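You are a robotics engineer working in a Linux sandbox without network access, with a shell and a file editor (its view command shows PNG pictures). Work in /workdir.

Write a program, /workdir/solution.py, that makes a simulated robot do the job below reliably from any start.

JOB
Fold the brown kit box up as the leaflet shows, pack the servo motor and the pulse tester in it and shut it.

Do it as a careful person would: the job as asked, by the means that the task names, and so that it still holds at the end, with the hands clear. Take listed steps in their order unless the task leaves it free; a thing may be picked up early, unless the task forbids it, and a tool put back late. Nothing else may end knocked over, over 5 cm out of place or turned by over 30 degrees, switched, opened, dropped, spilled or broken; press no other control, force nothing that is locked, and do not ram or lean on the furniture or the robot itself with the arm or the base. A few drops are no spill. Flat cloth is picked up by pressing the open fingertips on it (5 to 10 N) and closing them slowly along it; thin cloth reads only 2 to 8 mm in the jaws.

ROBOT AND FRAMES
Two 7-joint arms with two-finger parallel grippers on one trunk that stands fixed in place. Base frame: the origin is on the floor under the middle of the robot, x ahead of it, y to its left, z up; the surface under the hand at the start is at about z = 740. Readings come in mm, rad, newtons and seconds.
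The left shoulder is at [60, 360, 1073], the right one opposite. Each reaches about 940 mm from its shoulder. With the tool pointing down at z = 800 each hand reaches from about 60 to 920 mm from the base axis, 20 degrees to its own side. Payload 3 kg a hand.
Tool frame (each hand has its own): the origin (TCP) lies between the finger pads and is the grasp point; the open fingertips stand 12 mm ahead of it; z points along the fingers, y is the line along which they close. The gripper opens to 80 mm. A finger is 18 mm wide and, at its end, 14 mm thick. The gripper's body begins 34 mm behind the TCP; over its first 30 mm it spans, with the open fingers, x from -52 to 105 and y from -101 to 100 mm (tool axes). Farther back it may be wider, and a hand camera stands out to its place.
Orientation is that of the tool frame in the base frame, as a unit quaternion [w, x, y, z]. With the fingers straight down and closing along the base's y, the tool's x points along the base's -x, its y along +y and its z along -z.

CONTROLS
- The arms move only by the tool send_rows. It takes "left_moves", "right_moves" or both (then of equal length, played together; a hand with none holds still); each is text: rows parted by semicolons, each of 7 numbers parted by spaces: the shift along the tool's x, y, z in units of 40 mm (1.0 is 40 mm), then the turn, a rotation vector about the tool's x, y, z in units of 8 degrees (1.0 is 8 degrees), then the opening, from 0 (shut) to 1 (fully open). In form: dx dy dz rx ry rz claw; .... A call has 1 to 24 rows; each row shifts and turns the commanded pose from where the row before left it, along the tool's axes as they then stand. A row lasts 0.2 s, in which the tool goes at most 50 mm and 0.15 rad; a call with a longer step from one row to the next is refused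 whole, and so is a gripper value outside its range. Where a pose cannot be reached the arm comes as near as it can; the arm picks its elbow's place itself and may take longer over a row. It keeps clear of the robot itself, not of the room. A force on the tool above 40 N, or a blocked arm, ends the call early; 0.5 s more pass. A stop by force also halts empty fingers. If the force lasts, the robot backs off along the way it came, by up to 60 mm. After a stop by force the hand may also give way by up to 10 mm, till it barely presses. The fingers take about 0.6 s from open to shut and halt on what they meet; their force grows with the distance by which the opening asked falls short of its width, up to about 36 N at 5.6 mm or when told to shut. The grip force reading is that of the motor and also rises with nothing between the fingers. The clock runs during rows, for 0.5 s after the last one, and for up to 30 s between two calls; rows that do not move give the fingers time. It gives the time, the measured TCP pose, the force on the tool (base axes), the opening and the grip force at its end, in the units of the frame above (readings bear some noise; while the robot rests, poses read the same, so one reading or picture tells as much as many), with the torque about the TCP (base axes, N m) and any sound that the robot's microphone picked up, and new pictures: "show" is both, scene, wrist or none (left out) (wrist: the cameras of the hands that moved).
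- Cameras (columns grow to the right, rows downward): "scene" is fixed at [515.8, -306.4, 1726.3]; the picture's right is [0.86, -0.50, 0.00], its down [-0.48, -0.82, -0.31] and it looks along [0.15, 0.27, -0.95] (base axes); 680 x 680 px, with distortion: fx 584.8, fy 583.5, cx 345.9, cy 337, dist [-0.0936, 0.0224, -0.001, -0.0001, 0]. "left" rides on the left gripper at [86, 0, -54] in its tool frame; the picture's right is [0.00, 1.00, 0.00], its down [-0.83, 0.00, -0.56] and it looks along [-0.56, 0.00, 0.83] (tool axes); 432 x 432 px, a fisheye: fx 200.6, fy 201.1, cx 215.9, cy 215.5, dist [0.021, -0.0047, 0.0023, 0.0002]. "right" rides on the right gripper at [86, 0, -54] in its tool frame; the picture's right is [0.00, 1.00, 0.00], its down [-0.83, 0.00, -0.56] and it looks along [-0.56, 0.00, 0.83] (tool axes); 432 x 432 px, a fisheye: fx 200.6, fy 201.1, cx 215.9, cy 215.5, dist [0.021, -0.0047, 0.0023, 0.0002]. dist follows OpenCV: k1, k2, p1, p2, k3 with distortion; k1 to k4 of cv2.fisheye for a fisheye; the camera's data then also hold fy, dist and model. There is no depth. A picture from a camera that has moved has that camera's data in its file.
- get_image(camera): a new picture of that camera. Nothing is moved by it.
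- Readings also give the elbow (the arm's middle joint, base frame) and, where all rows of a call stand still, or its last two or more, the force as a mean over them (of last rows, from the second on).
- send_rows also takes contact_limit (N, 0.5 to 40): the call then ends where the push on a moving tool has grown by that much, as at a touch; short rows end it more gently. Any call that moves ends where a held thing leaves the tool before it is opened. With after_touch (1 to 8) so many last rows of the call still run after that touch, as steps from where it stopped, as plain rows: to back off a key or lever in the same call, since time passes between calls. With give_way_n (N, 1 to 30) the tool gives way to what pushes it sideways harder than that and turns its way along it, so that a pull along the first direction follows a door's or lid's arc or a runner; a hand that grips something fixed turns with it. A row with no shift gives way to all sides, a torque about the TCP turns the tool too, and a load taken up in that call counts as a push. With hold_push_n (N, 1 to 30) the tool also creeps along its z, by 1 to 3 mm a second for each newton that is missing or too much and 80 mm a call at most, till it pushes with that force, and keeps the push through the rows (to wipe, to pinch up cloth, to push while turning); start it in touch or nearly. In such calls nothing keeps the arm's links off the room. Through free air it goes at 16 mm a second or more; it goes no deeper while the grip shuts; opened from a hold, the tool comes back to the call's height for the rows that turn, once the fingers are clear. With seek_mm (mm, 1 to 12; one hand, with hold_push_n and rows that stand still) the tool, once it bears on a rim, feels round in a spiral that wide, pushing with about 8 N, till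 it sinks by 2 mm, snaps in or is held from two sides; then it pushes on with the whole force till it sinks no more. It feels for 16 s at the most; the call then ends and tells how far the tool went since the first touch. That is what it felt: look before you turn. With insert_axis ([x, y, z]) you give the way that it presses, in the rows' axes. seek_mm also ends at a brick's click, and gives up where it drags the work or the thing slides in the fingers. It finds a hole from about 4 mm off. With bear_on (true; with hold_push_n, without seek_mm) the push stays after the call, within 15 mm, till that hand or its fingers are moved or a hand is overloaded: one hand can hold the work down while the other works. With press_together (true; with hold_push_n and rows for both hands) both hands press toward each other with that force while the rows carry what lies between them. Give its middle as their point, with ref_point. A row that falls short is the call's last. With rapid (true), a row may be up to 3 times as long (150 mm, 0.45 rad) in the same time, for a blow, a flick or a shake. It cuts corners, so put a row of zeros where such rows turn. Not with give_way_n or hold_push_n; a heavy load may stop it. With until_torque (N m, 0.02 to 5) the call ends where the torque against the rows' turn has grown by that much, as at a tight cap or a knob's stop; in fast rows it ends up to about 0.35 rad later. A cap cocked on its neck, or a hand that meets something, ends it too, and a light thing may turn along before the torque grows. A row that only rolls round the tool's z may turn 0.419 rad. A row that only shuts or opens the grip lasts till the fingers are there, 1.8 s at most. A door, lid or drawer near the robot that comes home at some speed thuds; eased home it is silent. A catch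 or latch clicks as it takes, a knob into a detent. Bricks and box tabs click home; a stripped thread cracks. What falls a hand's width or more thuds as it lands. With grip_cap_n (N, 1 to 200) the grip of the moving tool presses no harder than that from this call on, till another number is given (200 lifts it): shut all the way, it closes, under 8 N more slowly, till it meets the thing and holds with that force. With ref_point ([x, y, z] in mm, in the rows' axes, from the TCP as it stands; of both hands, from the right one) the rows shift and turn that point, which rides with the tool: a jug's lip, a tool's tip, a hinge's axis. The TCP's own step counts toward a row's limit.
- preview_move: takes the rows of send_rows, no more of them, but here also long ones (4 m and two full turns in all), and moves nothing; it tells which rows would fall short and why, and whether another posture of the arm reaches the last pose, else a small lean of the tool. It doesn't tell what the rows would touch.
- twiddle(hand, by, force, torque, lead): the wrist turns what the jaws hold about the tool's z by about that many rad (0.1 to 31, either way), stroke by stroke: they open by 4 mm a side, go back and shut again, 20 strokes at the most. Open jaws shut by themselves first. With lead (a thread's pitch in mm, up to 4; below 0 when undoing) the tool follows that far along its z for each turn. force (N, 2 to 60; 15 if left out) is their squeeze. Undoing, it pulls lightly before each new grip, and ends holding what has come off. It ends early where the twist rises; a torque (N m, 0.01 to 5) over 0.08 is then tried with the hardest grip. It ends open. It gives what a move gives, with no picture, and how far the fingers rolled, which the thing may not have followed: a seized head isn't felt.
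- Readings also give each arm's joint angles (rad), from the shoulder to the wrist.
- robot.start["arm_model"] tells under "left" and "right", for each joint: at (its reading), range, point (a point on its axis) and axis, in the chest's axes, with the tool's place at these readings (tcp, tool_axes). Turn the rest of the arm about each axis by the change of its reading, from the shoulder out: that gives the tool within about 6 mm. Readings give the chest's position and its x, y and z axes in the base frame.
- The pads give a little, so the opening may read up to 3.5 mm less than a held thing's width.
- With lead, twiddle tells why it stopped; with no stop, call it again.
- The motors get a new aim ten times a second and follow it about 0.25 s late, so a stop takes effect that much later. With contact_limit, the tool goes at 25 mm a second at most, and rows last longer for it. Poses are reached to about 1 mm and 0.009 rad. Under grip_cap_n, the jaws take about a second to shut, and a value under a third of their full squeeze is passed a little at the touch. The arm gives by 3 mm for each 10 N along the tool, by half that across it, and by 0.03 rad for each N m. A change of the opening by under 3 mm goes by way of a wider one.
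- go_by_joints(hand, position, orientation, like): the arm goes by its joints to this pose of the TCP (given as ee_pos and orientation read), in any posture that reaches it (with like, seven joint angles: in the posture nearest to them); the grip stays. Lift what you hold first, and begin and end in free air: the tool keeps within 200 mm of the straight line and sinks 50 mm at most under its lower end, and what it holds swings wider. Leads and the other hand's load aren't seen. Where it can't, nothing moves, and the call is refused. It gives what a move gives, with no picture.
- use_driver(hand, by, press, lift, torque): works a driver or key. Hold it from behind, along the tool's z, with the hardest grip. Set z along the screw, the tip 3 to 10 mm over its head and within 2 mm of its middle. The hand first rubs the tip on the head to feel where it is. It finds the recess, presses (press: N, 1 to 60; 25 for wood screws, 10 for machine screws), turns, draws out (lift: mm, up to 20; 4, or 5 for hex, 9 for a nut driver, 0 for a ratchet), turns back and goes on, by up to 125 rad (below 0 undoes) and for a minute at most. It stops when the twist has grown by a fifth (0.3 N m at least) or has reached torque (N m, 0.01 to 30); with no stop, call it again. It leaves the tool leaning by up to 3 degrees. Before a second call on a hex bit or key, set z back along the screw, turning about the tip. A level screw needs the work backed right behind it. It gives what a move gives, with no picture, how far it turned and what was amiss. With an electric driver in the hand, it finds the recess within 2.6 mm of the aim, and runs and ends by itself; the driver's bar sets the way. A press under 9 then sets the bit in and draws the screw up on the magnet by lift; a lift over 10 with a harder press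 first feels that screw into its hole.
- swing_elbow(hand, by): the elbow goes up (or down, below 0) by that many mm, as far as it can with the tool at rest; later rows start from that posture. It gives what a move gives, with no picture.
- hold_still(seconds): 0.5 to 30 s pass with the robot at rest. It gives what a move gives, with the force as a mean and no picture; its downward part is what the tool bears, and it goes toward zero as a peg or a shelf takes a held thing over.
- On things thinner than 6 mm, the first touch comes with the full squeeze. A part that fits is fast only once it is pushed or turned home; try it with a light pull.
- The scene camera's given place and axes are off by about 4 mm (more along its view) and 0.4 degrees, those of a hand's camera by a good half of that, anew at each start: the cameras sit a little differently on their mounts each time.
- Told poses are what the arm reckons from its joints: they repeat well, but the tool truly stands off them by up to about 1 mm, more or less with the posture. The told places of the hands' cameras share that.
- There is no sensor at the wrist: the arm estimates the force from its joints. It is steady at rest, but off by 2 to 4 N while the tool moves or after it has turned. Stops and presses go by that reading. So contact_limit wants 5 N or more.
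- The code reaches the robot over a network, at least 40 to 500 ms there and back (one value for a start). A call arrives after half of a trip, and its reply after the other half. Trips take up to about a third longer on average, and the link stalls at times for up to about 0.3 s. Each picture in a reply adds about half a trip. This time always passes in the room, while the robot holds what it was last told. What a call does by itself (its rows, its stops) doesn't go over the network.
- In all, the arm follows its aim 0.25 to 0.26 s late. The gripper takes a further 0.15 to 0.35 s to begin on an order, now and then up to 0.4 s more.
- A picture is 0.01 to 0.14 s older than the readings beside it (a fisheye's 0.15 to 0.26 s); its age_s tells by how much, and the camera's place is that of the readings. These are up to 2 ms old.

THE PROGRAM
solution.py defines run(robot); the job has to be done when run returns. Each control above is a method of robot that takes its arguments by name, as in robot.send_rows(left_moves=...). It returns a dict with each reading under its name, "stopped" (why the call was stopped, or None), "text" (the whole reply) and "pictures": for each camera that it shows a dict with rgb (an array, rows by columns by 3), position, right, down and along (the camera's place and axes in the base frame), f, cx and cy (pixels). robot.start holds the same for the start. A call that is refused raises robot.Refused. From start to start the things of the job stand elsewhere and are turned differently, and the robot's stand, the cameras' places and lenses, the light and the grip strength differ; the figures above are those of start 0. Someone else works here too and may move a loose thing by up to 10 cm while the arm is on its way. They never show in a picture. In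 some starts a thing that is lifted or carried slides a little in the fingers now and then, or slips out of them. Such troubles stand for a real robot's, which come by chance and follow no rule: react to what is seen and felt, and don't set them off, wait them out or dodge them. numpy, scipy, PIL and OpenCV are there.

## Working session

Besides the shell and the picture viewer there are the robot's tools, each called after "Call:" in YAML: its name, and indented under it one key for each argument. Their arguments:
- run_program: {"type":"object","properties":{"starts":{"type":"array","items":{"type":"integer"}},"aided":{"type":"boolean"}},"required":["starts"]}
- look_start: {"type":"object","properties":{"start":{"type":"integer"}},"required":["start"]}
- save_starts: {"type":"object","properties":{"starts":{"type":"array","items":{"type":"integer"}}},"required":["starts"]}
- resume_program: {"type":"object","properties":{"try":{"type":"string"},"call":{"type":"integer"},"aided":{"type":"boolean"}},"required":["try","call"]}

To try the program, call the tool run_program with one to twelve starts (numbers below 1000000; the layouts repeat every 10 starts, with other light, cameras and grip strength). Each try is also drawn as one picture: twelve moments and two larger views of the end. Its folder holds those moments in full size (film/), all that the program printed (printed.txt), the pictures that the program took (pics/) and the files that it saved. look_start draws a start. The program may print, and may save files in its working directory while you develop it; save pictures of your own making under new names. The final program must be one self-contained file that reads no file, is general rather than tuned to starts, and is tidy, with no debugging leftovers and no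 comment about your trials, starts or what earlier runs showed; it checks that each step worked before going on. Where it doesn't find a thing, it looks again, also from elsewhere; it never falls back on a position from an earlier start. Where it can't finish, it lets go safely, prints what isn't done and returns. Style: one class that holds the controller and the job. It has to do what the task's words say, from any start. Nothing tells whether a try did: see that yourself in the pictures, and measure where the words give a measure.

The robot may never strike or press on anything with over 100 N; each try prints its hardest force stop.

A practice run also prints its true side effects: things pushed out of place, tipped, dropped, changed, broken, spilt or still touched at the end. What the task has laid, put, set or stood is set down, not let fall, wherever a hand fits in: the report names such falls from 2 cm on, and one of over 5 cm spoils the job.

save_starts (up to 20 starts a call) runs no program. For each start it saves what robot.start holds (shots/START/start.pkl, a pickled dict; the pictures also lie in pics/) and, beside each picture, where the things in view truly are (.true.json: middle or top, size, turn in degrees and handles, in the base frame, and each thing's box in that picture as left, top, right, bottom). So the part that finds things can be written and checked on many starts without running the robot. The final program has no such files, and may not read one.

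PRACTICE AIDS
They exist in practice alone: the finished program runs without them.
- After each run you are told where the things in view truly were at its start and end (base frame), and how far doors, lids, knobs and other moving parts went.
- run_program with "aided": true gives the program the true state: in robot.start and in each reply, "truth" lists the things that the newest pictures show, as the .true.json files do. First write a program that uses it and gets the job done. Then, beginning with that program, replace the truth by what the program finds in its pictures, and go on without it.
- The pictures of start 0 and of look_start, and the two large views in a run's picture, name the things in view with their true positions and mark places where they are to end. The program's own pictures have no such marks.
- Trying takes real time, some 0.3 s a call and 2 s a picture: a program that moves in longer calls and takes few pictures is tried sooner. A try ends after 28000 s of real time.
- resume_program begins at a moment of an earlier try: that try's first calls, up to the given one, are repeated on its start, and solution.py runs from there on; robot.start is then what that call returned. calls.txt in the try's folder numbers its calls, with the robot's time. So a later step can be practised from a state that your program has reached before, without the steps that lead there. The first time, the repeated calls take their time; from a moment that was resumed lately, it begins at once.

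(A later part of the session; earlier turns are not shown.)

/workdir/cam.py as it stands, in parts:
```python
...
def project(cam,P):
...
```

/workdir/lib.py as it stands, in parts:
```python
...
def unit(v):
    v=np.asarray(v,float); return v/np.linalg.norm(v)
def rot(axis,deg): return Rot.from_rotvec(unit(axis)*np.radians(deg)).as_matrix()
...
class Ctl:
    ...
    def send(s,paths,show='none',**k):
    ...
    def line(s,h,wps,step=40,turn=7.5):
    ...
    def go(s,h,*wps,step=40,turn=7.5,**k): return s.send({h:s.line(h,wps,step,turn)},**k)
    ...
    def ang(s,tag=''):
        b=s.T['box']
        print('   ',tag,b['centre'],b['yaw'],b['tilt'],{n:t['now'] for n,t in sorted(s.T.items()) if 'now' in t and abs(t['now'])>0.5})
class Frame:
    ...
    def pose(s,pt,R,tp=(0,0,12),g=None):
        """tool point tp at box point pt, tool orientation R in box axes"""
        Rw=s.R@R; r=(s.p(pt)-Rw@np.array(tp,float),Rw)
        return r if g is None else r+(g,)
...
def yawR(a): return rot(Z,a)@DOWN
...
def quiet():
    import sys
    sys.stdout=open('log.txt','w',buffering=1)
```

Call:
run_program:
  starts: [0]
  aided: true

```text
start 0: the program ran to its end; ended at 29 s after 12 calls; force stops 0; side effects: none; picture: runs/011_start0/film.png
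truly, at the start (base frame, mm): brown kit box middle [680.0, -113.0, 741.0], turned 177.0 degrees; servo motor middle [675.0, 140.0, 750.0], turned 103.0 degrees; brown kit box inside top [680.0, -115.0, 743.0], turned 177.0 degrees; pulse tester middle [881.0, 118.0, 750.0], turned -160.0 degrees; brown kit box right back ear middle [569.0, -218.0, 741.0], turned to 0.0 degrees (shut 90.0, open 0.0); brown kit box right lid wing middle [574.0, -328.0, 741.0], turned to 0.0 degrees (shut 90.0, open 0.0); brown kit box lid middle [670.0, -329.0, 741.0], turned to 0.0 degrees (shut 90.0, open 0.0); brown kit box back wall middle [675.0, -224.0, 741.0], turned to -0.0 degrees (shut 90.0, open 0.0); brown kit box right side middle [574.0, -108.0, 741.0], turned to 0.0 degrees (shut 90.0, open 0.0); brown kit box lid flap middle [666.0, -430.0, 741.0], turned to 0.0 degrees (shut 90.0, open 0.0); brown kit box left lid wing middle [765.0, -336.0, 741.0], turned to 0.0 degrees (shut 90.0, open 0.0); brown kit box left back ear middle [780.0, -228.0, 741.0], turned to 0.0 degrees (shut 90.0, open 0.0); clogged carbon filter middle [660.0, 310.0, 754.0], turned -99.0 degrees; brown kit box right front ear middle [579.0, 4.0, 741.0], turned to -0.0 degrees (shut 90.0, open 0.0); brown kit box left side middle [785.0, -118.0, 741.0], turned to 0.0 degrees (shut 90.0, open 0.0); brown kit box front wall middle [685.0, -2.0, 741.0], turned to -0.0 degrees (shut 90.0, open 0.0)
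truly, at the end (base frame, mm): brown kit box middle [674.0, -113.0, 741.0], turned 178.0 degrees; servo motor middle [675.0, 140.0, 750.0], turned 103.0 degrees; brown kit box inside top [674.0, -115.0, 743.0], turned 178.0 degrees; pulse tester middle [881.0, 118.0, 750.0], turned -160.0 degrees; brown kit box left side middle [780.0, -117.0, 742.0], turned to 0.2 degrees (shut 90.0, open 0.0); brown kit box left back ear middle [776.0, -227.0, 742.0], turned to 0.3 degrees (shut 90.0, open 0.0); brown kit box back wall middle [670.0, -224.0, 741.0], turned to -0.0 degrees (shut 90.0, open 0.0); brown kit box left front ear middle [784.0, -4.0, 742.0], turned to 0.3 degrees (shut 90.0, open 0.0); brown kit box front wall middle [678.0, -2.0, 742.0], turned to 0.2 degrees (shut 90.0, open 0.0); brown kit box left lid wing middle [762.0, -336.0, 742.0], turned to 0.0 degrees (shut 90.0, open 0.0); brown kit box lid middle [666.0, -329.0, 741.0], turned to 0.0 degrees (shut 90.0, open 0.0); brown kit box wall top middle [679.0, 25.0, 742.0], turned to -0.0 degrees (shut 90.0, open 0.0); brown kit box right side middle [569.0, -109.0, 742.0], turned to 0.9 degrees (shut 90.0, open 0.0); brown kit box right back ear middle [565.0, -219.0, 742.0], turned to 0.2 degrees (shut 90.0, open 0.0); brown kit box inner wall middle [680.0, 52.0, 742.0], turned to 0.0 degrees (shut 90.0, open 0.0); brown kit box right front ear middle [573.0, 3.0, 742.0], turned to -0.0 degrees (shut 90.0, open 0.0)
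truly, parts that move: brown kit box right back ear turns from 90 (shut) to 0 (open) degrees: 0 at the start, 0 to 0.2 on the way, 0.2 at the end; brown kit box right lid wing turns from 90 (shut) to 0 (open) degrees: 0 at the start, 0 to 0 on the way, 0 at the end; brown kit box lid turns from 90 (shut) to 0 (open) degrees: 0 at the start, -0.1 to 0 on the way, 0 at the end; brown kit box back wall turns from 90 (shut) to 0 (open) degrees: -0 at the start, -0 to 0.1 on the way, -0 at the end; brown kit box right side turns from 90 (shut) to 0 (open) degrees: 0 at the start, 0 to 10.1 on the way, 0.9 at the end; brown kit box lid flap turns from 90 (shut) to 0 (open) degrees: 0 at the start, 0 to 0 on the way, 0 at the end; brown kit box left lid wing turns from 90 (shut) to 0 (open) degrees: 0 at the start, 0 to 0 on the way, 0 at the end; brown kit box left back ear turns from 90 (shut) to 0 (open) degrees: 0 at the start, 0 to 0.3 on the way, 0.3 at the end
```

```bash
cd /workdir; cat runs/011*/log.txt | sed 's/| l p.*| r p/r/'
```

```text
[2 t=5.6] press r[ 587.1 -128.1  753.8] e[ 4.5  2.5 11.2] 1.2d F[ 4.3 -1.4 19. ] o79.9
     [680.0, -113.0, 741.0] 177.0 0 {}
[3 t=7.3] squeeze r[ 587.6 -128.3  753.9] e[ 3.7  2.3 11.3] 1.1d F[ 2.7 -0.4 20.6] o76.9
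     [679.0, -113.0, 741.0] 177.0 0 {}
10.5 [0.06, 0.4, 0.23]
[4 t=9.0] 12 r[ 589.2 -128.4  758.2] e[3.2 2.3 9.5] 2.0d F[-2.1 -3.7 17.4] o76.0
     [679.0, -113.0, 741.0] 177.0 0 {'right side': 10.1}
[5 t=11.3] 28 r[ 596.5 -129.1  763.4] e[6.1 1.8 7.9] 2.1d F[ 8.2 -0.6 12.3] o58.9
     [677.0, -113.0, 741.0] 178.0 0 {'right side': 0.7}
[6 t=15.0] off r[ 580.2 -130.   815.2] e[-0.2  0.4 -0.3] 0.2d F[ 3.4 -1.6 -0.5] o79.5
     [677.0, -113.0, 741.0] 178.0 0 {'right side': 0.9}
[8 t=19.4] press r[ 767.8 -155.9  754.2] e[ 4.7  1.6 11.6] 0.6d F[ 8.5 -0.5 15.5] o78.7
     [677.0, -113.0, 741.0] 178.0 0 {'right side': 0.9}
[9 t=21.1] squeeze r[ 766.2 -155.6  754.4] e[ 4.4  1.9 11.8] 0.6d F[ 7.3 -1.2 16.1] o76.0
     [676.0, -113.0, 741.0] 178.0 0 {'right side': 0.9}
10.4 [0.09, 1.22, 0.28]
[10 t=23.5] 12 r[ 759.1 -155.3  758.2] e[-0.6  2.1  9.5] 1.0d F[-4.2 -0.5 18.3] o63.7
     [677.0, -113.0, 741.0] 178.0 0 {'right side': 0.9}
[11 t=26.3] 28 r[ 754.9 -155.3  764.9] e[-0.4  2.   9.4] 1.2d F[ 2.2 -1.9 -0.9] o44.1
     [678.0, -113.0, 741.0] 178.0 0 {'right side': 0.9}
[12 t=29.2] off r[ 765.9 -156.   824.1] e[0.6 1.6 8.6] 1.3d F[ 3.1 -3.1 -0.5] o79.9
     [674.0, -113.0, 741.0] 178.0 0 {'right side': 0.9}
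```

```bash
cd /workdir; ls; cat lib.py; cat solution.py; cat cam.py; cat sheet.py; ls runs
```

```text
__pycache__
cam.py
geo0.py
lib.py
pics
runs
sheet.py
shots
solution.py
start0
v
import numpy as np, time, json
from scipy.spatial.transform import Rotation as Rot
np.set_printoptions(precision=1,suppress=True,linewidth=200)
def unit(v):
    v=np.asarray(v,float); return v/np.linalg.norm(v)
def rot(axis,deg): return Rot.from_rotvec(unit(axis)*np.radians(deg)).as_matrix()
def q2R(q): return Rot.from_quat([q[1],q[2],q[3],q[0]]).as_matrix()
def R2q(R):
    q=Rot.from_matrix(R).as_quat(); return [float(q[3]),float(q[0]),float(q[1]),float(q[2])]
X,Y,Z=np.eye(3)
DOWN=np.diag([-1.,1,-1])
class Ctl:
    def __init__(s,robot):
        s.r=robot; s.last=robot.start; s.n=0
        s.cmd={h:s.meas(h) for h in('left','right')}
        s.grip={h:min(1,s.last[h+'_opening']/80) for h in('left','right')}
        s.T={}; s.note(s.last)
    def note(s,rep):
        for t in rep.get('truth',[]) or []: s.T[t['name'].replace('brown kit box','').strip() or 'box']=t
    def meas(s,h): return np.array(s.last[h+'_ee_pos'],float),q2R(s.last[h+'_orientation'])
    def rows(s,h,path):
        p,R=s.cmd[h]; out=[]
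        for p1,R1,g in path:
            d=R.T@(p1-p)/40; w=np.degrees(Rot.from_matrix(R.T@R1).as_rotvec())/8
            out.append(' '.join('%.5f'%a for a in[*d,*w,g])); p,R=p1,R1
        return ';'.join(out)
    def send(s,paths,show='none',**k):
        n=max(len(p) for p in paths.values())
        paths={h:list(p)+[p[-1]]*(n-len(p)) for h,p in paths.items()}
        for i in range(0,n,24):
            a={h+'_moves':s.rows(h,p[i:i+24]) for h,p in paths.items()}
            s.last=s.r.send_rows(**a,show=show if i+24>=n else 'none',**k); s.n+=1
            s.note(s.last)
            for h,p in paths.items():
                e=p[i:i+24][-1]; s.cmd[h]=(e[0],e[1]); s.grip[h]=e[2]
            if s.last['stopped']:
                print('STOP',s.last['stopped'])
                for h in paths: s.cmd[h]=s.meas(h)
                if 'contact_limit' not in k: s.st('stop'); s.ang(); raise SystemExit
                break
        s.save()
        return s.last
    def save(s):
        import pickle
        with open('state.pkl','ab') as f: pickle.dump((s.last['time_s'],s.cmd,s.grip),f)
    def restore(s,run):
        import pickle,glob
        with open(glob.glob('/workdir/runs/%03d_*/state.pkl'%run)[0],'rb') as f:
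            while True:
                try: t,cmd,grip=pickle.load(f)
                except EOFError: break
                if t<=s.last['time_s']+0.01: s.cmd,s.grip=cmd,grip
        s.save()
    def line(s,h,wps,step=40,turn=7.5):
        p,R=s.cmd[h]; g=s.grip[h]; out=[]
        for w in wps:
            p1=np.array(w[0],float) if w[0] is not None else p; R1=w[1] if len(w)>1 and w[1] is not None else R; g=w[2] if len(w)>2 else g
            rv=Rot.from_matrix(R.T@R1).as_rotvec()
            n=int(max(1,np.ceil(np.linalg.norm(p1-p)/step),np.ceil(np.degrees(np.linalg.norm(rv))/turn)))
            out+=[(p+(p1-p)*i/n,R@Rot.from_rotvec(rv*i/n).as_matrix(),g) for i in range(1,n+1)]
            p,R=p1,R1
        return out
    def go(s,h,*wps,step=40,turn=7.5,**k): return s.send({h:s.line(h,wps,step,turn)},**k)
    def st(s,tag=''):
        o=f"[{s.n} t={s.last['time_s']}] {tag}"
        for h in('left','right'):
            p,R=s.meas(h); e=np.degrees(np.linalg.norm(Rot.from_matrix(R.T@s.cmd[h][1]).as_rotvec()))
            o+=f" | {h[0]} p{p} e{p-s.cmd[h][0]} {e:.1f}d F{np.array(s.last[h+'_wrist_force'])} o{s.last[h+'_opening']}"
        print(o)
    def pic(s,c='scene'):
        r=s.r.get_image(camera=c); s.n+=1; s.note(r); return r
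    def ang(s,tag=''):
        b=s.T['box']
        print('   ',tag,b['centre'],b['yaw'],b['tilt'],{n:t['now'] for n,t in sorted(s.T.items()) if 'now' in t and abs(t['now'])>0.5})
class Frame:
    def __init__(s,x,y,yaw,z=740.): s.o=np.array([x,y,z],float); s.R=rot(Z,yaw); s.yaw=yaw
    def p(s,*a): return s.o+s.R@np.array(a if len(a)==3 else a[0],float)
    def pose(s,pt,R,tp=(0,0,12),g=None):
        """tool point tp at box point pt, tool orientation R in box axes"""
        Rw=s.R@R; r=(s.p(pt)-Rw@np.array(tp,float),Rw)
        return r if g is None else r+(g,)
    def inv(s,P): return s.R.T@(np.asarray(P,float)-s.o)
def yawR(a): return rot(Z,a)@DOWN
def true_frame(c):
    T=c.T; o=np.array(T['box']['centre'])
    return Frame(o[0],o[1],(T['box']['yaw'])%360-180)
def quiet():
    import sys
    sys.stdout=open('log.txt','w',buffering=1)
import sys
sys.path.insert(0,'/workdir')
from lib import *
SH={'left':np.array([60,360.,0]),'right':np.array([60,-360.,0])}
def lift(c,h,B,hinge,e,L,R0,name,N=24,cap=12,top=50,gap=2.5):
    """hinge: box point on the hinge, e: outward direction, L: panel length"""
    hinge=np.array(hinge,float); e=np.array(e,float)
    sg=np.sign((R0@Y)@e); ax=np.cross(e,Z)      # turning about ax raises the outer finger
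    T=12
    dB=80-gap-L
    def pose(tilt,g,press,z=3):
        p,R=B.pose(hinge-e*(dB+T)+Z*z,rot(ax,tilt)@R0,(0,-sg*(g/2+T),12.2))
        rad=p-SH[h]; rad[2]=0
        return p-press*(0.5*Z+0.2*unit(rad)),R
    c.go(h,pose(-2,80,0,70)+(1,),pose(-2,80,0,10)+(1,))
    c.go(h,pose(-2,80,0)+(1,),pose(-0.7,80,N)+(1,),step=4); c.st('press'); c.ang()
    c.go(h,pose(-0.7,80-gap,N)+(0,),grip_cap_n=cap); c.st('squeeze'); c.ang(); print(c.last[h+'_gripper_force'],c.last[h+'_torque'])
    def at(th):
        a=np.radians(th); dx=dB+T+L*np.cos(a); dz=L*np.sin(a)-2
        return pose(np.degrees(np.arctan2(dz,dx))+1.2,np.hypot(dx,dz)-T,N)+(0,)
    for a,b in((0,12),(12,28),(28,top)):
        c.go(h,*[at(t) for t in np.linspace(a,b,5)[1:]]); c.st(b); c.ang()
        if c.T[name]['now']<2 and b>20: break
    p,R=c.cmd[h]
    c.go(h,(p,R,1),(p,R,1),(p,R,1),(p+Z*60-B.R@e*-10,R,1),step=20,grip_cap_n=200); c.st('off'); c.ang()
def run(robot):
    quiet()
    c=Ctl(robot); B=Frame(680,-113,-2.7)
    lift(c,'right',B,(-81.5,-20,0),(-1,0,0),48,yawR(90),'right side')
    B=true_frame(c)
    lift(c,'right',B,(81.5,-40,0),(1,0,0),48,yawR(90),'left side',cap=9)
import numpy as np, cv2, json
def project(cam,P):
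    P=np.asarray(P,float); sh=P.shape[:-1]; P=P.reshape(-1,3)-np.asarray(cam['position'])
    x=P@np.asarray(cam['right']); y=P@np.asarray(cam['down']); z=P@np.asarray(cam['along'])
    d=np.asarray(cam['dist'])
    if cam['model']=='fisheye':
        r=np.hypot(x,y)+1e-9; th=np.arctan2(r,z); t2=th*th
        td=th*(1+d[0]*t2+d[1]*t2**2+d[2]*t2**3+d[3]*t2**4)
        a=x*td/r; b=y*td/r
    else:
        a=x/z; b=y/z; r2=a*a+b*b; k=1+d[0]*r2+d[1]*r2**2+d[4]*r2**3
        a,b=a*k+2*d[2]*a*b+d[3]*(r2+2*a*a), b*k+d[2]*(r2+2*b*b)+2*d[3]*a*b
    return np.stack([cam['f']*a+cam['cx'],cam['fy']*b+cam['cy']],-1).reshape(sh+(2,))
def rectify(cam,img,c,yaw,ur,vr,z,s):
    # picture: columns = -v (front on left), rows = -u (far side on top)
    u=np.arange(ur[1],ur[0],-1/s); v=np.arange(vr[1],vr[0],-1/s)
    U,V=np.meshgrid(u,v,indexing='ij')
    P=np.stack([c[0]+np.cos(yaw)*U-np.sin(yaw)*V,c[1]+np.sin(yaw)*U+np.cos(yaw)*V,np.full(U.shape,z)],-1)
    q=project(cam,P).astype(np.float32)
    return cv2.remap(img,q[...,0],q[...,1],cv2.INTER_CUBIC)
import sys, cv2, numpy as np, glob, os
# sheet.py run cols size pattern...
run=sorted(glob.glob(f'/workdir/runs/{int(sys.argv[1]):03d}_*'))[0]; cols=int(sys.argv[2]); size=int(sys.argv[3])
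fs=[]
for p in sys.argv[4:]: fs+=sorted(glob.glob(f'{run}/{p}.png' if '/' in p else f'{run}/pics/{p}.png'))
ims=[]
for f in fs:
    im=cv2.imread(f); im=cv2.resize(im,(size,size),interpolation=cv2.INTER_AREA if size<im.shape[0] else cv2.INTER_CUBIC)
    cv2.putText(im,os.path.basename(f)[:-4],(3,16),0,0.55,(0,255,255),1); ims.append(im)
while len(ims)%cols: ims.append(np.zeros_like(ims[0]))
cv2.imwrite('/workdir/v/s.png',np.vstack([np.hstack(ims[i:i+cols]) for i in range(0,len(ims),cols)]))
002_start0
003_start0
004_start0
005_start0
006_start0
007_start0
008_start0
009_start0
010_start0
011_start0
```

View /workdir/start0/pics/000_scene.png

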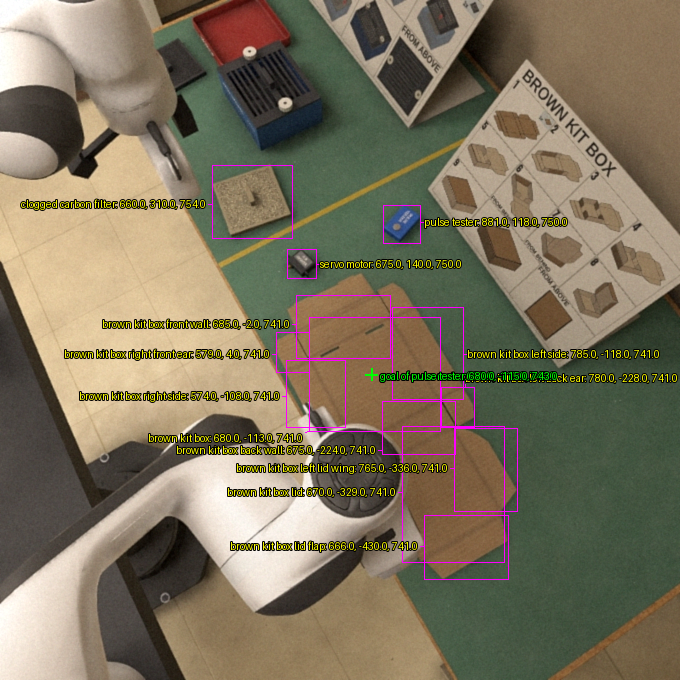

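```bash
cd /workdir; cat > edge0.py <<'E'
import pickle, numpy as np, cv2, json, glob
from cam import *
ims=[]
for s in range(10):
    st=pickle.load(open(f'shots/{s}/start.pkl','rb'))
    T=json.load(open(glob.glob(f'shots/{s}/pics/*scene*.true.json')[0]))
    out=[]
    for n,c in st['pictures'].items():
        xs=np.arange(450,700,1.); ys=np.arange(-700,500,20.)
        Xg,Yg=np.meshgrid(xs,ys); P=np.stack([Xg,Yg,np.full(Xg.shape,740.)],-1)
        q=project(c,P).astype(np.float32)
        im=cv2.remap(c['rgb'],q[...,0],q[...,1],cv2.INTER_LINEAR).astype(float)
        g=(im[...,1]>im[...,0]*1.12)&(im[...,1]>im[...,2]*0.9)&(im[...,1]>30)
        pts=[(xs[np.argmax(np.convolve(r,np.ones(8),'valid')>=8)],y) for r,y in zip(g,ys) if (np.convolve(r,np.ones(8),'valid')>=8).any()]
        pts=np.array(pts)
        best=(0,)
        for i in range(len(pts)):
            for j in range(i+5,len(pts)):
                k=(pts[j,0]-pts[i,0])/(pts[j,1]-pts[i,1]); b=pts[i,0]-k*pts[i,1]
                m=np.abs(pts[:,0]-k*pts[:,1]-b)<1.5
                if abs(k)<.2 and m.sum()>best[0]: best=(m.sum(),*np.polyfit(pts[m,1],pts[m,0],1))
        out.append(f'{n}: n={best[0]} x0={best[2]:.0f} ang={-np.degrees(best[1]):.1f}' if best[0] else n+' none')
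    print(s,out,st['chest position'],[ (t['name'],t['centre']) for t in (T if isinstance(T,list) else T['things']) if t['name']=='brown kit box'])
E
python3 edge0.py; python3 -c "
import pickle
st=pickle.load(open('/workdir/shots/0/start.pkl','rb'));print(st['arm_model']['right'])"; cat shots/0/pics/000_scene.true.json | head -c 1500
```

```text
0 ['scene: n=27 x0=546 ang=0.1', 'right: n=26 x0=544 ang=0.1', 'left: n=28 x0=546 ang=0.1'] [0.2, -0.1, 1073.1] [('brown kit box', [680.0, -113.0, 741.0])]
1 ['scene: n=38 x0=541 ang=-0.2', 'right: n=41 x0=546 ang=0.0', 'left: n=36 x0=546 ang=0.1'] [-0.1, -0.2, 1073.1] [('brown kit box', [742.0, -58.0, 741.0])]
2 ['scene: n=9 x0=540 ang=0.1', 'right: n=21 x0=549 ang=-0.0', 'left: n=28 x0=543 ang=-0.3'] [0.0, -0.1, 1072.9] [('brown kit box', [663.0, -180.0, 741.0])]
3 ['scene: n=28 x0=544 ang=-0.1', 'right: n=32 x0=546 ang=-0.2', 'left: n=33 x0=545 ang=-0.1'] [0.1, 0.1, 1072.9] [('brown kit box', [671.0, 14.0, 741.0])]
4 ['scene: n=56 x0=555 ang=-0.3', 'right: n=46 x0=547 ang=-0.4', 'left: n=46 x0=549 ang=0.0'] [-0.0, -0.1, 1073.0] [('brown kit box', [750.0, -248.0, 741.0])]
5 ['scene: n=25 x0=604 ang=-0.3', 'right: n=30 x0=594 ang=0.0', 'left: n=27 x0=597 ang=0.1'] [-0.0, -0.0, 1073.0] [('brown kit box', [709.0, -165.0, 741.0])]
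6 ['scene: n=26 x0=542 ang=-0.3', 'right: n=46 x0=545 ang=0.2', 'left: n=35 x0=542 ang=-0.1'] [-0.0, -0.0, 1073.0] [('brown kit box', [738.0, -176.0, 741.0])]
7 ['scene: n=28 x0=556 ang=-0.2', 'right: n=48 x0=545 ang=-0.2', 'left: n=35 x0=547 ang=0.2'] [0.2, 0.1, 1073.0] [('brown kit box', [712.0, 0.0, 741.0])]
8 ['scene: n=24 x0=545 ang=-0.5', 'right: n=27 x0=546 ang=-0.5', 'left: n=19 x0=551 ang=0.4'] [0.0, -0.2, 1072.9] [('brown kit box', [666.0, -11.0, 741.0])]
9 ['scene: n=40 x0=556 ang=-0.2', 'right: n=43 x0=541 ang=0.4', 'left: n=45 x0=546 ang=-0.1'] [0.1, 0.0, 1073.2] [('brown kit box', [713.0, -223.0, 741.0])]
{'at': [0.0932, -0.07278, 0.08866, 2.36719, 0.0089, 0.84648, 0.17645], 'range': [[-2.86234, 2.86234], [-1.72788, 1.72788], [-2.86234, 2.86234], [0.10472, 3.03687], [-2.86234, 2.86234], [-0.57596, 3.12414], [-3.64774, 2.07694]], 'point': [[60.0, -360.0, 0.0], [60.0, -360.0, 0.0], [37.1, -362.1, 315.2], [118.0, -347.2, 321.1], [455.0, -286.6, 128.7], [455.0, -286.6, 128.7], [541.7, -271.2, 21.7]], 'axis': [[0.0, 0.0, 1.0], [-0.0931, 0.9957, 0.0], [-0.0725, -0.0068, 0.9973], [-0.1807, 0.9835, -0.0064], [0.7378, 0.1312, -0.6622], [-0.1749, 0.9846, 0.0002], [0.0005, 0.0003, -1.0]], 'slides': [False, False, False, False, False, False, False], 'tcp': [541.7, -271.1, -78.3], 'tool_axes': [[-1.0, 0.0006, -0.0005], [0.0006, 1.0, 0.0003], [0.0005, 0.0003, -1.0]]}
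{"time_s": 0.0, "things": [{"name": "brown kit box", "centre": [680.0, -113.0, 741.0], "size": [163.0, 173.0, 3.0], "yaw": 177.0, "tilt": 0, "foot_top_z": [740.0, 743.0], "box": [309, 317, 440, 431]}, {"name": "servo motor", "centre": [675.0, 140.0, 750.0], "size": [54.0, 42.0, 20.0], "yaw": 103.0, "tilt": 0, "foot_top_z": [740.0, 760.0], "box": [287, 249, 316, 278]}, {"name": "brown kit box inside", "top": [680.0, -115.0, 743.0], "size": [136.0, 136.0], "yaw": 177.0}, {"name": "pulse tester", "centre": [881.0, 118.0, 750.0], "size": [64.0, 40.0, 21.0], "yaw": -160.0, "tilt": 0, "foot_top_z": [740.0, 761.0], "box": [383, 205, 420, 243]}, {"name": "brown kit box right back ear", "centre": [569.0, -218.0, 741.0], "handles": [[573.0, -239.0, 741.0]], "moves": "turns", "axis": [-1.0, 0.04, 0.0], "pivot": [570.0, -191.0, 741.0], "now": 0.0, "shut_open": [90.0, 0.0]}, {"name": "brown kit box right lid wing", "centre": [574.0, -328.0, 741.0], "handles": [[561.0, -338.0, 741.0]], "moves": "turns", "axis": [0.04, 1.0, 0.0], "pivot": [593.0, -326.0, 741.0], "now": 0.0, "shut_open": [90.0, 0.0]}, {"name": "brown kit box lid", "centre": [670.0, -329.0, 741.0], "moves": "turns", "axis": [-1.0, 0.04, 0.0], "pivot": [674.0, -247.0, 741.0], "now": 0.0, "shut_open": [90.0, 0.0], "box": [402, 426, 504, 562]}, {"name": "brown kit box back wall", "centre": [675.0, -224.0, 741.0], "moves": "turns", "axis": [-1.0, 0.04, 0.0], "pivot": [676.0, -199.0, 741.0], "now": -0.0, "shut_open": [90.0, 0.0], 
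```

```bash
cd /workdir; cat > kin.py <<'E'
import numpy as np, pickle
from lib import *
ST=pickle.load(open('/workdir/shots/0/start.pkl','rb'))
class Arm:
    def __init__(s,h):
        m=ST['arm_model'][h]; s.q0=np.array(m['at']); s.lim=np.array(m['range']); s.P=np.array(m['point'])+[0,0,1073]
        s.A=np.array([unit(a) for a in m['axis']]); s.tcp=np.array(m['tcp'])+[0,0,1073]; s.Rt=np.array(m['tool_axes']).T
    def fk(s,q):
        R=np.eye(3); t=np.zeros(3); P=[];A=[]
        for i in range(7):
            P.append(R@s.P[i]+t); A.append(R@s.A[i])
            Ri=Rot.from_rotvec(A[-1]*(q[i]-s.q0[i])).as_matrix()
            R=Ri@R; t=Ri@(t-P[-1])+P[-1]
        return R@s.tcp+t,R@s.Rt,np.array(P),np.array(A)
    def ik(s,p,R,q=None,n=150):
        q=s.q0.copy() if q is None else q.copy()
        for _ in range(n):
            p1,R1,P,A=s.fk(q)
            e=np.r_[(p-p1)/300,Rot.from_matrix(R@R1.T).as_rotvec()]
            if np.linalg.norm(e)<1e-4: break
            J=np.vstack([np.cross(A,p1-P).T/300,A.T])
            d=J.T@np.linalg.solve(J@J.T+1e-3*np.eye(6),e); d*=min(1,0.2/np.abs(d).max())
            q=np.clip(q+d,s.lim[:,0],s.lim[:,1])
        return q,np.linalg.norm(e[:3])*300,np.degrees(np.linalg.norm(e[3:]))
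if __name__=='__main__':
    np.set_printoptions(precision=2)
    r=Arm('right'); l=Arm('left')
    for xe in(545,596):
        B=Frame(xe+35,-110,0)
        for phi in(10,15,20,25):
            p,R=B.pose((129,-55,5),rot(Y,phi)@yawR(90),(0,-40,12))
            print(xe,phi,'far side',*r.ik(p,R))
        for v in(55,-147,-180):
            print(xe,'left',v,*l.ik(*B.pose((-25,v,0),yawR(-90))))
        print(xe,'left lean',*l.ik(*B.pose((-25,-160,0),rot(X,-15)@yawR(-90))))
E
python3 kin.py
```

```text
545 10 far side [ 0.09  0.83  0.24  1.66 -0.17  0.85 -1.18] 0.014818545557426642 0.0012727699866154347
545 15 far side [ 0.09  0.87  0.24  1.56 -0.13  0.99 -1.21] 0.00019432297854226116 3.378033264114729e-05
545 20 far side [ 0.1   0.92  0.23  1.45 -0.1   1.13 -1.24] 0.0028936087076365646 0.00039644353360946186
545 25 far side [ 0.11  0.98  0.23  1.32 -0.08  1.28 -1.25] 0.0220382653530303 0.001851287250253119
545 left 55 [ 0.43  0.81  0.27  1.78 -0.36  0.6  -0.65] 0.004232358788869381 0.0006102869978321841
545 left -147 [ 0.75  1.35  0.35  0.74 -0.38  1.1  -0.57] 0.025023623160604185 0.0025716930119391223
545 left -180 [ 0.92  1.43  0.01  0.55 -0.01  1.15 -0.65] 17.525117914821 0.6572411981261972
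545 left lean [ 0.63  1.23  0.4   1.08 -0.28  0.7  -0.63] 0.005893896966842547 0.0005569390941459672
596 10 far side [ 0.09  0.97  0.24  1.39 -0.18  0.98 -1.21] 0.0011365981335715437 0.0001722772802249061
596 15 far side [ 0.1   1.03  0.24  1.26 -0.15  1.13 -1.24] 0.02060520333059547 0.0017332519763401297
596 20 far side [ 0.12  1.1   0.23  1.1  -0.12  1.3  -1.26] 0.006977008369326167 0.000870475690165253
596 25 far side [ 0.14  1.22  0.23  0.87 -0.1   1.49 -1.27] 0.014690295478946949 0.001798468390451226
596 left 55 [ 0.41  0.91  0.28  1.59 -0.35  0.69 -0.72] 0.022350033546556135 0.001959780967642003
596 left -147 [ 0.84  1.44  0.01  0.52 -0.01  1.16 -0.72] 23.74505548057898 1.0523236152631643
596 left -180 [ 0.87  1.45  0.01  0.5  -0.01  1.15 -0.7 ] 44.7589319065505 2.3333762446827264
596 left lean [ 0.69  1.48  0.4   0.55 -0.24  0.95 -0.75] 0.012564149220770413 0.0012952059214686189
```

```bash
cd /workdir; cat > job.py <<'E'
from lib import *
SH={'left':np.array([60,360.,0]),'right':np.array([60,-360.,0])}
RL,RR=yawR(-90),yawR(90)
E=35.
def ang2(d): return np.cos(np.radians(d)),np.sin(np.radians(d))
class Job(Ctl):
    edge=545.
    def frame(s):
        T=s.T; o=np.array(T['box']['centre']); yaw=T['box']['yaw']%360-180
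        if 'lid flap' in T and all(abs(T[n]['now'])<3 for n in('back wall','lid') if n in T) and s.fresh('lid flap'):
            d=o-np.array(T['lid flap']['pivot']); yaw=np.degrees(np.arctan2(-d[0],d[1]))
        s.B=Frame(o[0],o[1],yaw); return s.B
    def fresh(s,n): return any(t['name'].endswith(n) for t in s.last.get('truth',[]))
    def both(s,l,r,step=40,turn=7.5,**k):
        a=s.line('left',l,step,turn); b=s.line('right',r,step,turn)
        return s.send({'left':a,'right':b},**k)
    def above(s,h,w,z=None,g=None):
        """waypoints: up, over, down to 25 above w"""
        p,R=s.cmd[h]; g=w[2] if len(w)>2 else s.grip[h]
        z=z or 740+125
        return [((p[0],p[1],max(p[2],z)) if p[2]<z else p,R,s.grip[h]),((w[0][0],w[0][1],max(z,w[0][2])),w[1],g)]
    def pressed(s,h,w,N):
        rad=w[0]-SH[h]; rad[2]=0
        return (w[0]-N*(0.5*Z+0.2*unit(rad)),)+tuple(w[1:])
    def up(s,w,dz): return (w[0]+Z*dz,)+tuple(w[1:])
    def cage(s,G):
        B=s.frame()
        def L(F,gap,z): return F.pose((0,186.4+9+gap,z),RL,(0,0,12.2),0)
        def Rr(F,gap,z): return F.pose((0,-337-9-gap,z),RR,(0,0,12.2),0)
        s.both(s.above('left',L(B,8,0))+[L(B,8,15)],s.above('right',Rr(B,8,0))+[Rr(B,8,15)])
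        s.both([L(B,8,0.3),L(B,-1.5,0.3)],[Rr(B,8,0.3),Rr(B,-1.5,0.3)],step=4); s.st('caged'); s.ang()
        n=int(max(np.linalg.norm(L(B,0,0)[0]-L(G,0,0)[0]),np.linalg.norm(Rr(B,0,0)[0]-Rr(G,0,0)[0]))/15)+2
        Fs=[Frame(*(B.o[:2]+(G.o-B.o)[:2]*t),B.yaw+(G.yaw-B.yaw)*t) for t in (1-np.cos(np.linspace(0,np.pi,n+1)[1:]))/2]
        s.send({'left':[L(F,-1.5,.3) for F in Fs],'right':[Rr(F,-1.5,.3) for F in Fs]}); s.st('moved'); s.ang()
        s.both([L(G,8,.3),L(G,10,30),L(G,10,110)],[Rr(G,8,.3),Rr(G,10,30),Rr(G,10,110)],show='both'); s.st('let go'); s.ang()
    def scoop_pose(s,hinge,e,L,R0,th,phi,sd,g=80,push=0,T=np.eye(3)):
        """pad of the outer finger under the panel's free edge; th: elevation of the panel"""
        hinge=np.array(hinge,float); e=np.array(e,float); ax=np.cross(Z,e)
        R=rot(ax,phi)@R0; sg=np.sign((R0@Y)@e)
        c,si=ang2(th); tip=hinge+L*(c*e+si*Z)+1.5*(si*e-c*Z)
        c2,s2=ang2(max(th,90-phi)); pt=tip-sd*(c2*e+s2*Z)+push*(-s2*e+c2*Z)
        if th>180-phi: pt=pt+Z*0
        return s.B.pose(pt,R,(0,sg*g/2,12.2),g/80)
    def rocker(s,uc,v,gam,N,dz=0,lean=0):
        Rg=rot(Y,-gam); o=np.array([-s.E,0,0.])
        pt=o+Rg@(np.array([uc,v,3+dz])-o)
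        return s.pressed('left',s.B.pose(pt,Rg@rot(X,-lean)@RL,(9*(lean>0),0,12.2),1),N)
    def tilt_hinge(s,u,v,gam):
        o=np.array([-s.E,0,0.]); return o+rot(Y,-gam)@(np.array([u,v,1.5])-o)
    def far(s,uh,L,uc,vh,vs,top,name,lean=0,gam=9,phi=18):
        B=s.frame(); s.E=B.o[0]-s.edge
        RS=rot(X,lean)@RR
        def sp(g,th,sd,push,phi=phi): return s.scoop_pose(s.tilt_hinge(uh,vs,g),X,L,RS,th,phi,sd,push=push)
        sd=(s.tilt_hinge(uh+L,vs,gam)[2]-1.5-14*ang2(phi)[1]-2.5-9*ang2(lean)[1])/ang2(phi)[0]
        w=s.rocker(uc,vh,0,0,6,lean); w2=sp(gam,gam,sd,-12)
        s.both(s.above('left',w)+[w],s.above('right',w2)+[s.up(w2,10)])
        s.both([s.rocker(uc,vh,0,0,0,lean),s.rocker(uc,vh,0,10,0,lean)]+[s.rocker(uc,vh,g,10,0,lean) for g in np.linspace(0,gam,4)[1:]],[w2],step=5,show='both'); s.st('tilted'); s.ang()
        s.go('right',sp(gam,gam,sd,3),step=5); s.st('touch'); s.ang()
        ts=np.linspace(0,1,6)[1:]
        s.send({'left':[s.rocker(uc,vh,gam*(1-t),10+12*t,0,lean) for t in ts],'right':[sp(gam*(1-t),gam+(34-gam)*t,sd+(14-sd)*t,4) for t in ts]},show='both'); s.st('flat'); s.ang()
        return lambda th,ph=None: sp(0,th,14 if th<60 else 12,2,ph or phi)
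    def sweep(s,h,f,a,b,hold=0,**k):
        s.send({h:[f(t) for t in np.linspace(a,b,int(abs(b-a)/9)+2)[1:]]+[f(b)]*int(hold*5)},**k); s.st(f'swept {b}'); s.ang()
E
cat > solution.py <<'E'
import sys
sys.path.insert(0,'/workdir')
from job import *
def run(robot):
    quiet()
    c=Job(robot)
    c.cage(Frame(580,-113,0))
    f=c.far(81.5,48,-28,58,-58,143,'left side')
    c.sweep('right',f,34,90)
    c.sweep('right',f,90,120)
    c.sweep('right',lambda t:f(t,25),120,145,hold=2,show='both')
    c.sweep('right',lambda t:f(t,25),145,70)
    p,R=c.cmd['right']; c.go('right',(p+(8,0,60),R),show='both'); c.st('off'); c.ang()
E
```

```text
(no output)
```

Call:
run_program:
  starts: [0]
  aided: true

```text
start 0: the program ran to its end; ended at 36 s after 13 calls; force stops 0; side effects: kit box is still touched; kit box right side is still touched; picture: runs/012_start0/film.png
truly, at the start (base frame, mm): brown kit box middle [680.0, -113.0, 741.0], turned 177.0 degrees; servo motor middle [675.0, 140.0, 750.0], turned 103.0 degrees; brown kit box inside top [680.0, -115.0, 743.0], turned 177.0 degrees; pulse tester middle [881.0, 118.0, 750.0], turned -160.0 degrees; brown kit box right back ear middle [569.0, -218.0, 741.0], turned to 0.0 degrees (shut 90.0, open 0.0); brown kit box right lid wing middle [574.0, -328.0, 741.0], turned to 0.0 degrees (shut 90.0, open 0.0); brown kit box lid middle [670.0, -329.0, 741.0], turned to 0.0 degrees (shut 90.0, open 0.0); brown kit box back wall middle [675.0, -224.0, 741.0], turned to -0.0 degrees (shut 90.0, open 0.0); brown kit box right side middle [574.0, -108.0, 741.0], turned to 0.0 degrees (shut 90.0, open 0.0); brown kit box lid flap middle [666.0, -430.0, 741.0], turned to 0.0 degrees (shut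 90.0, open 0.0); brown kit box left lid wing middle [765.0, -336.0, 741.0], turned to 0.0 degrees (shut 90.0, open 0.0); brown kit box left back ear middle [780.0, -228.0, 741.0], turned to 0.0 degrees (shut 90.0, open 0.0); clogged carbon filter middle [660.0, 310.0, 754.0], turned -99.0 degrees; brown kit box right front ear middle [579.0, 4.0, 741.0], turned to -0.0 degrees (shut 90.0, open 0.0); brown kit box left side middle [785.0, -118.0, 741.0], turned to 0.0 degrees (shut 90.0, open 0.0); brown kit box front wall middle [685.0, -2.0, 741.0], turned to -0.0 degrees (shut 90.0, open 0.0)
truly, at the end (base frame, mm): brown kit box middle [578.0, -113.0, 742.0], turned 179.0 degrees; servo motor middle [675.0, 140.0, 750.0], turned 103.0 degrees; brown kit box inside top [578.0, -115.0, 743.0], turned 179.0 degrees; pulse tester middle [881.0, 118.0, 750.0], turned -160.0 degrees; brown kit box front wall middle [580.0, -2.0, 742.0], turned to 0.8 degrees (shut 90.0, open 0.0); brown kit box wall top middle [580.0, 25.0, 742.0], turned to -0.0 degrees (shut 90.0, open 0.0); brown kit box right front ear middle [474.0, 0.0, 741.0], turned to 0.0 degrees (shut 90.0, open 0.0); brown kit box right side middle [473.0, -112.0, 741.0], turned to 0.0 degrees (shut 90.0, open 0.0); brown kit box inner wall middle [580.0, 52.0, 743.0], turned to -0.0 degrees (shut 90.0, open 0.0); brown kit box left back ear middle [665.0, -224.0, 765.0], turned to -1.1 degrees (shut 90.0, open 0.0); brown kit box left side middle [666.0, -114.0, 765.0], turned to 75.9 degrees (shut 90.0, open 0.0); brown kit box left front ear middle [668.0, -2.0, 765.0], turned to -1.1 degrees (shut 90.0, open 0.0); brown kit box back wall middle [577.0, -224.0, 742.0], turned to 0.0 degrees (shut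 90.0, open 0.0); brown kit box right back ear middle [472.0, -222.0, 741.0], turned to 0.1 degrees (shut 90.0, open 0.0); brown kit box left lid wing middle [671.0, -334.0, 742.0], turned to 0.0 degrees (shut 90.0, open 0.0); brown kit box lid middle [576.0, -329.0, 742.0], turned to -0.1 degrees (shut 90.0, open 0.0)
truly, parts that move: brown kit box right back ear turns from 90 (shut) to 0 (open) degrees: 0 at the start, 0 to 0.1 on the way, 0.1 at the end; brown kit box right lid wing turns from 90 (shut) to 0 (open) degrees: 0 at the start, 0 to 0 on the way, 0 at the end; brown kit box lid turns from 90 (shut) to 0 (open) degrees: 0 at the start, -0.6 to 0 on the way, -0.1 at the end; brown kit box back wall turns from 90 (shut) to 0 (open) degrees: -0 at the start, -1.6 to 0.1 on the way, 0 at the end; brown kit box right side turns from 90 (shut) to 0 (open) degrees: 0 at the start, 0 to 0 on the way, 0 at the end; brown kit box lid flap turns from 90 (shut) to 0 (open) degrees: 0 at the start, 0 to 0 on the way, -0 at the end; brown kit box left lid wing turns from 90 (shut) to 0 (open) degrees: 0 at the start, 0 to 0 on the way, 0 at the end; brown kit box left back ear turns from 90 (shut) to 0 (open) degrees: 0 at the start, -3.4 to 0.1 on the way, -1.1 at the end
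```

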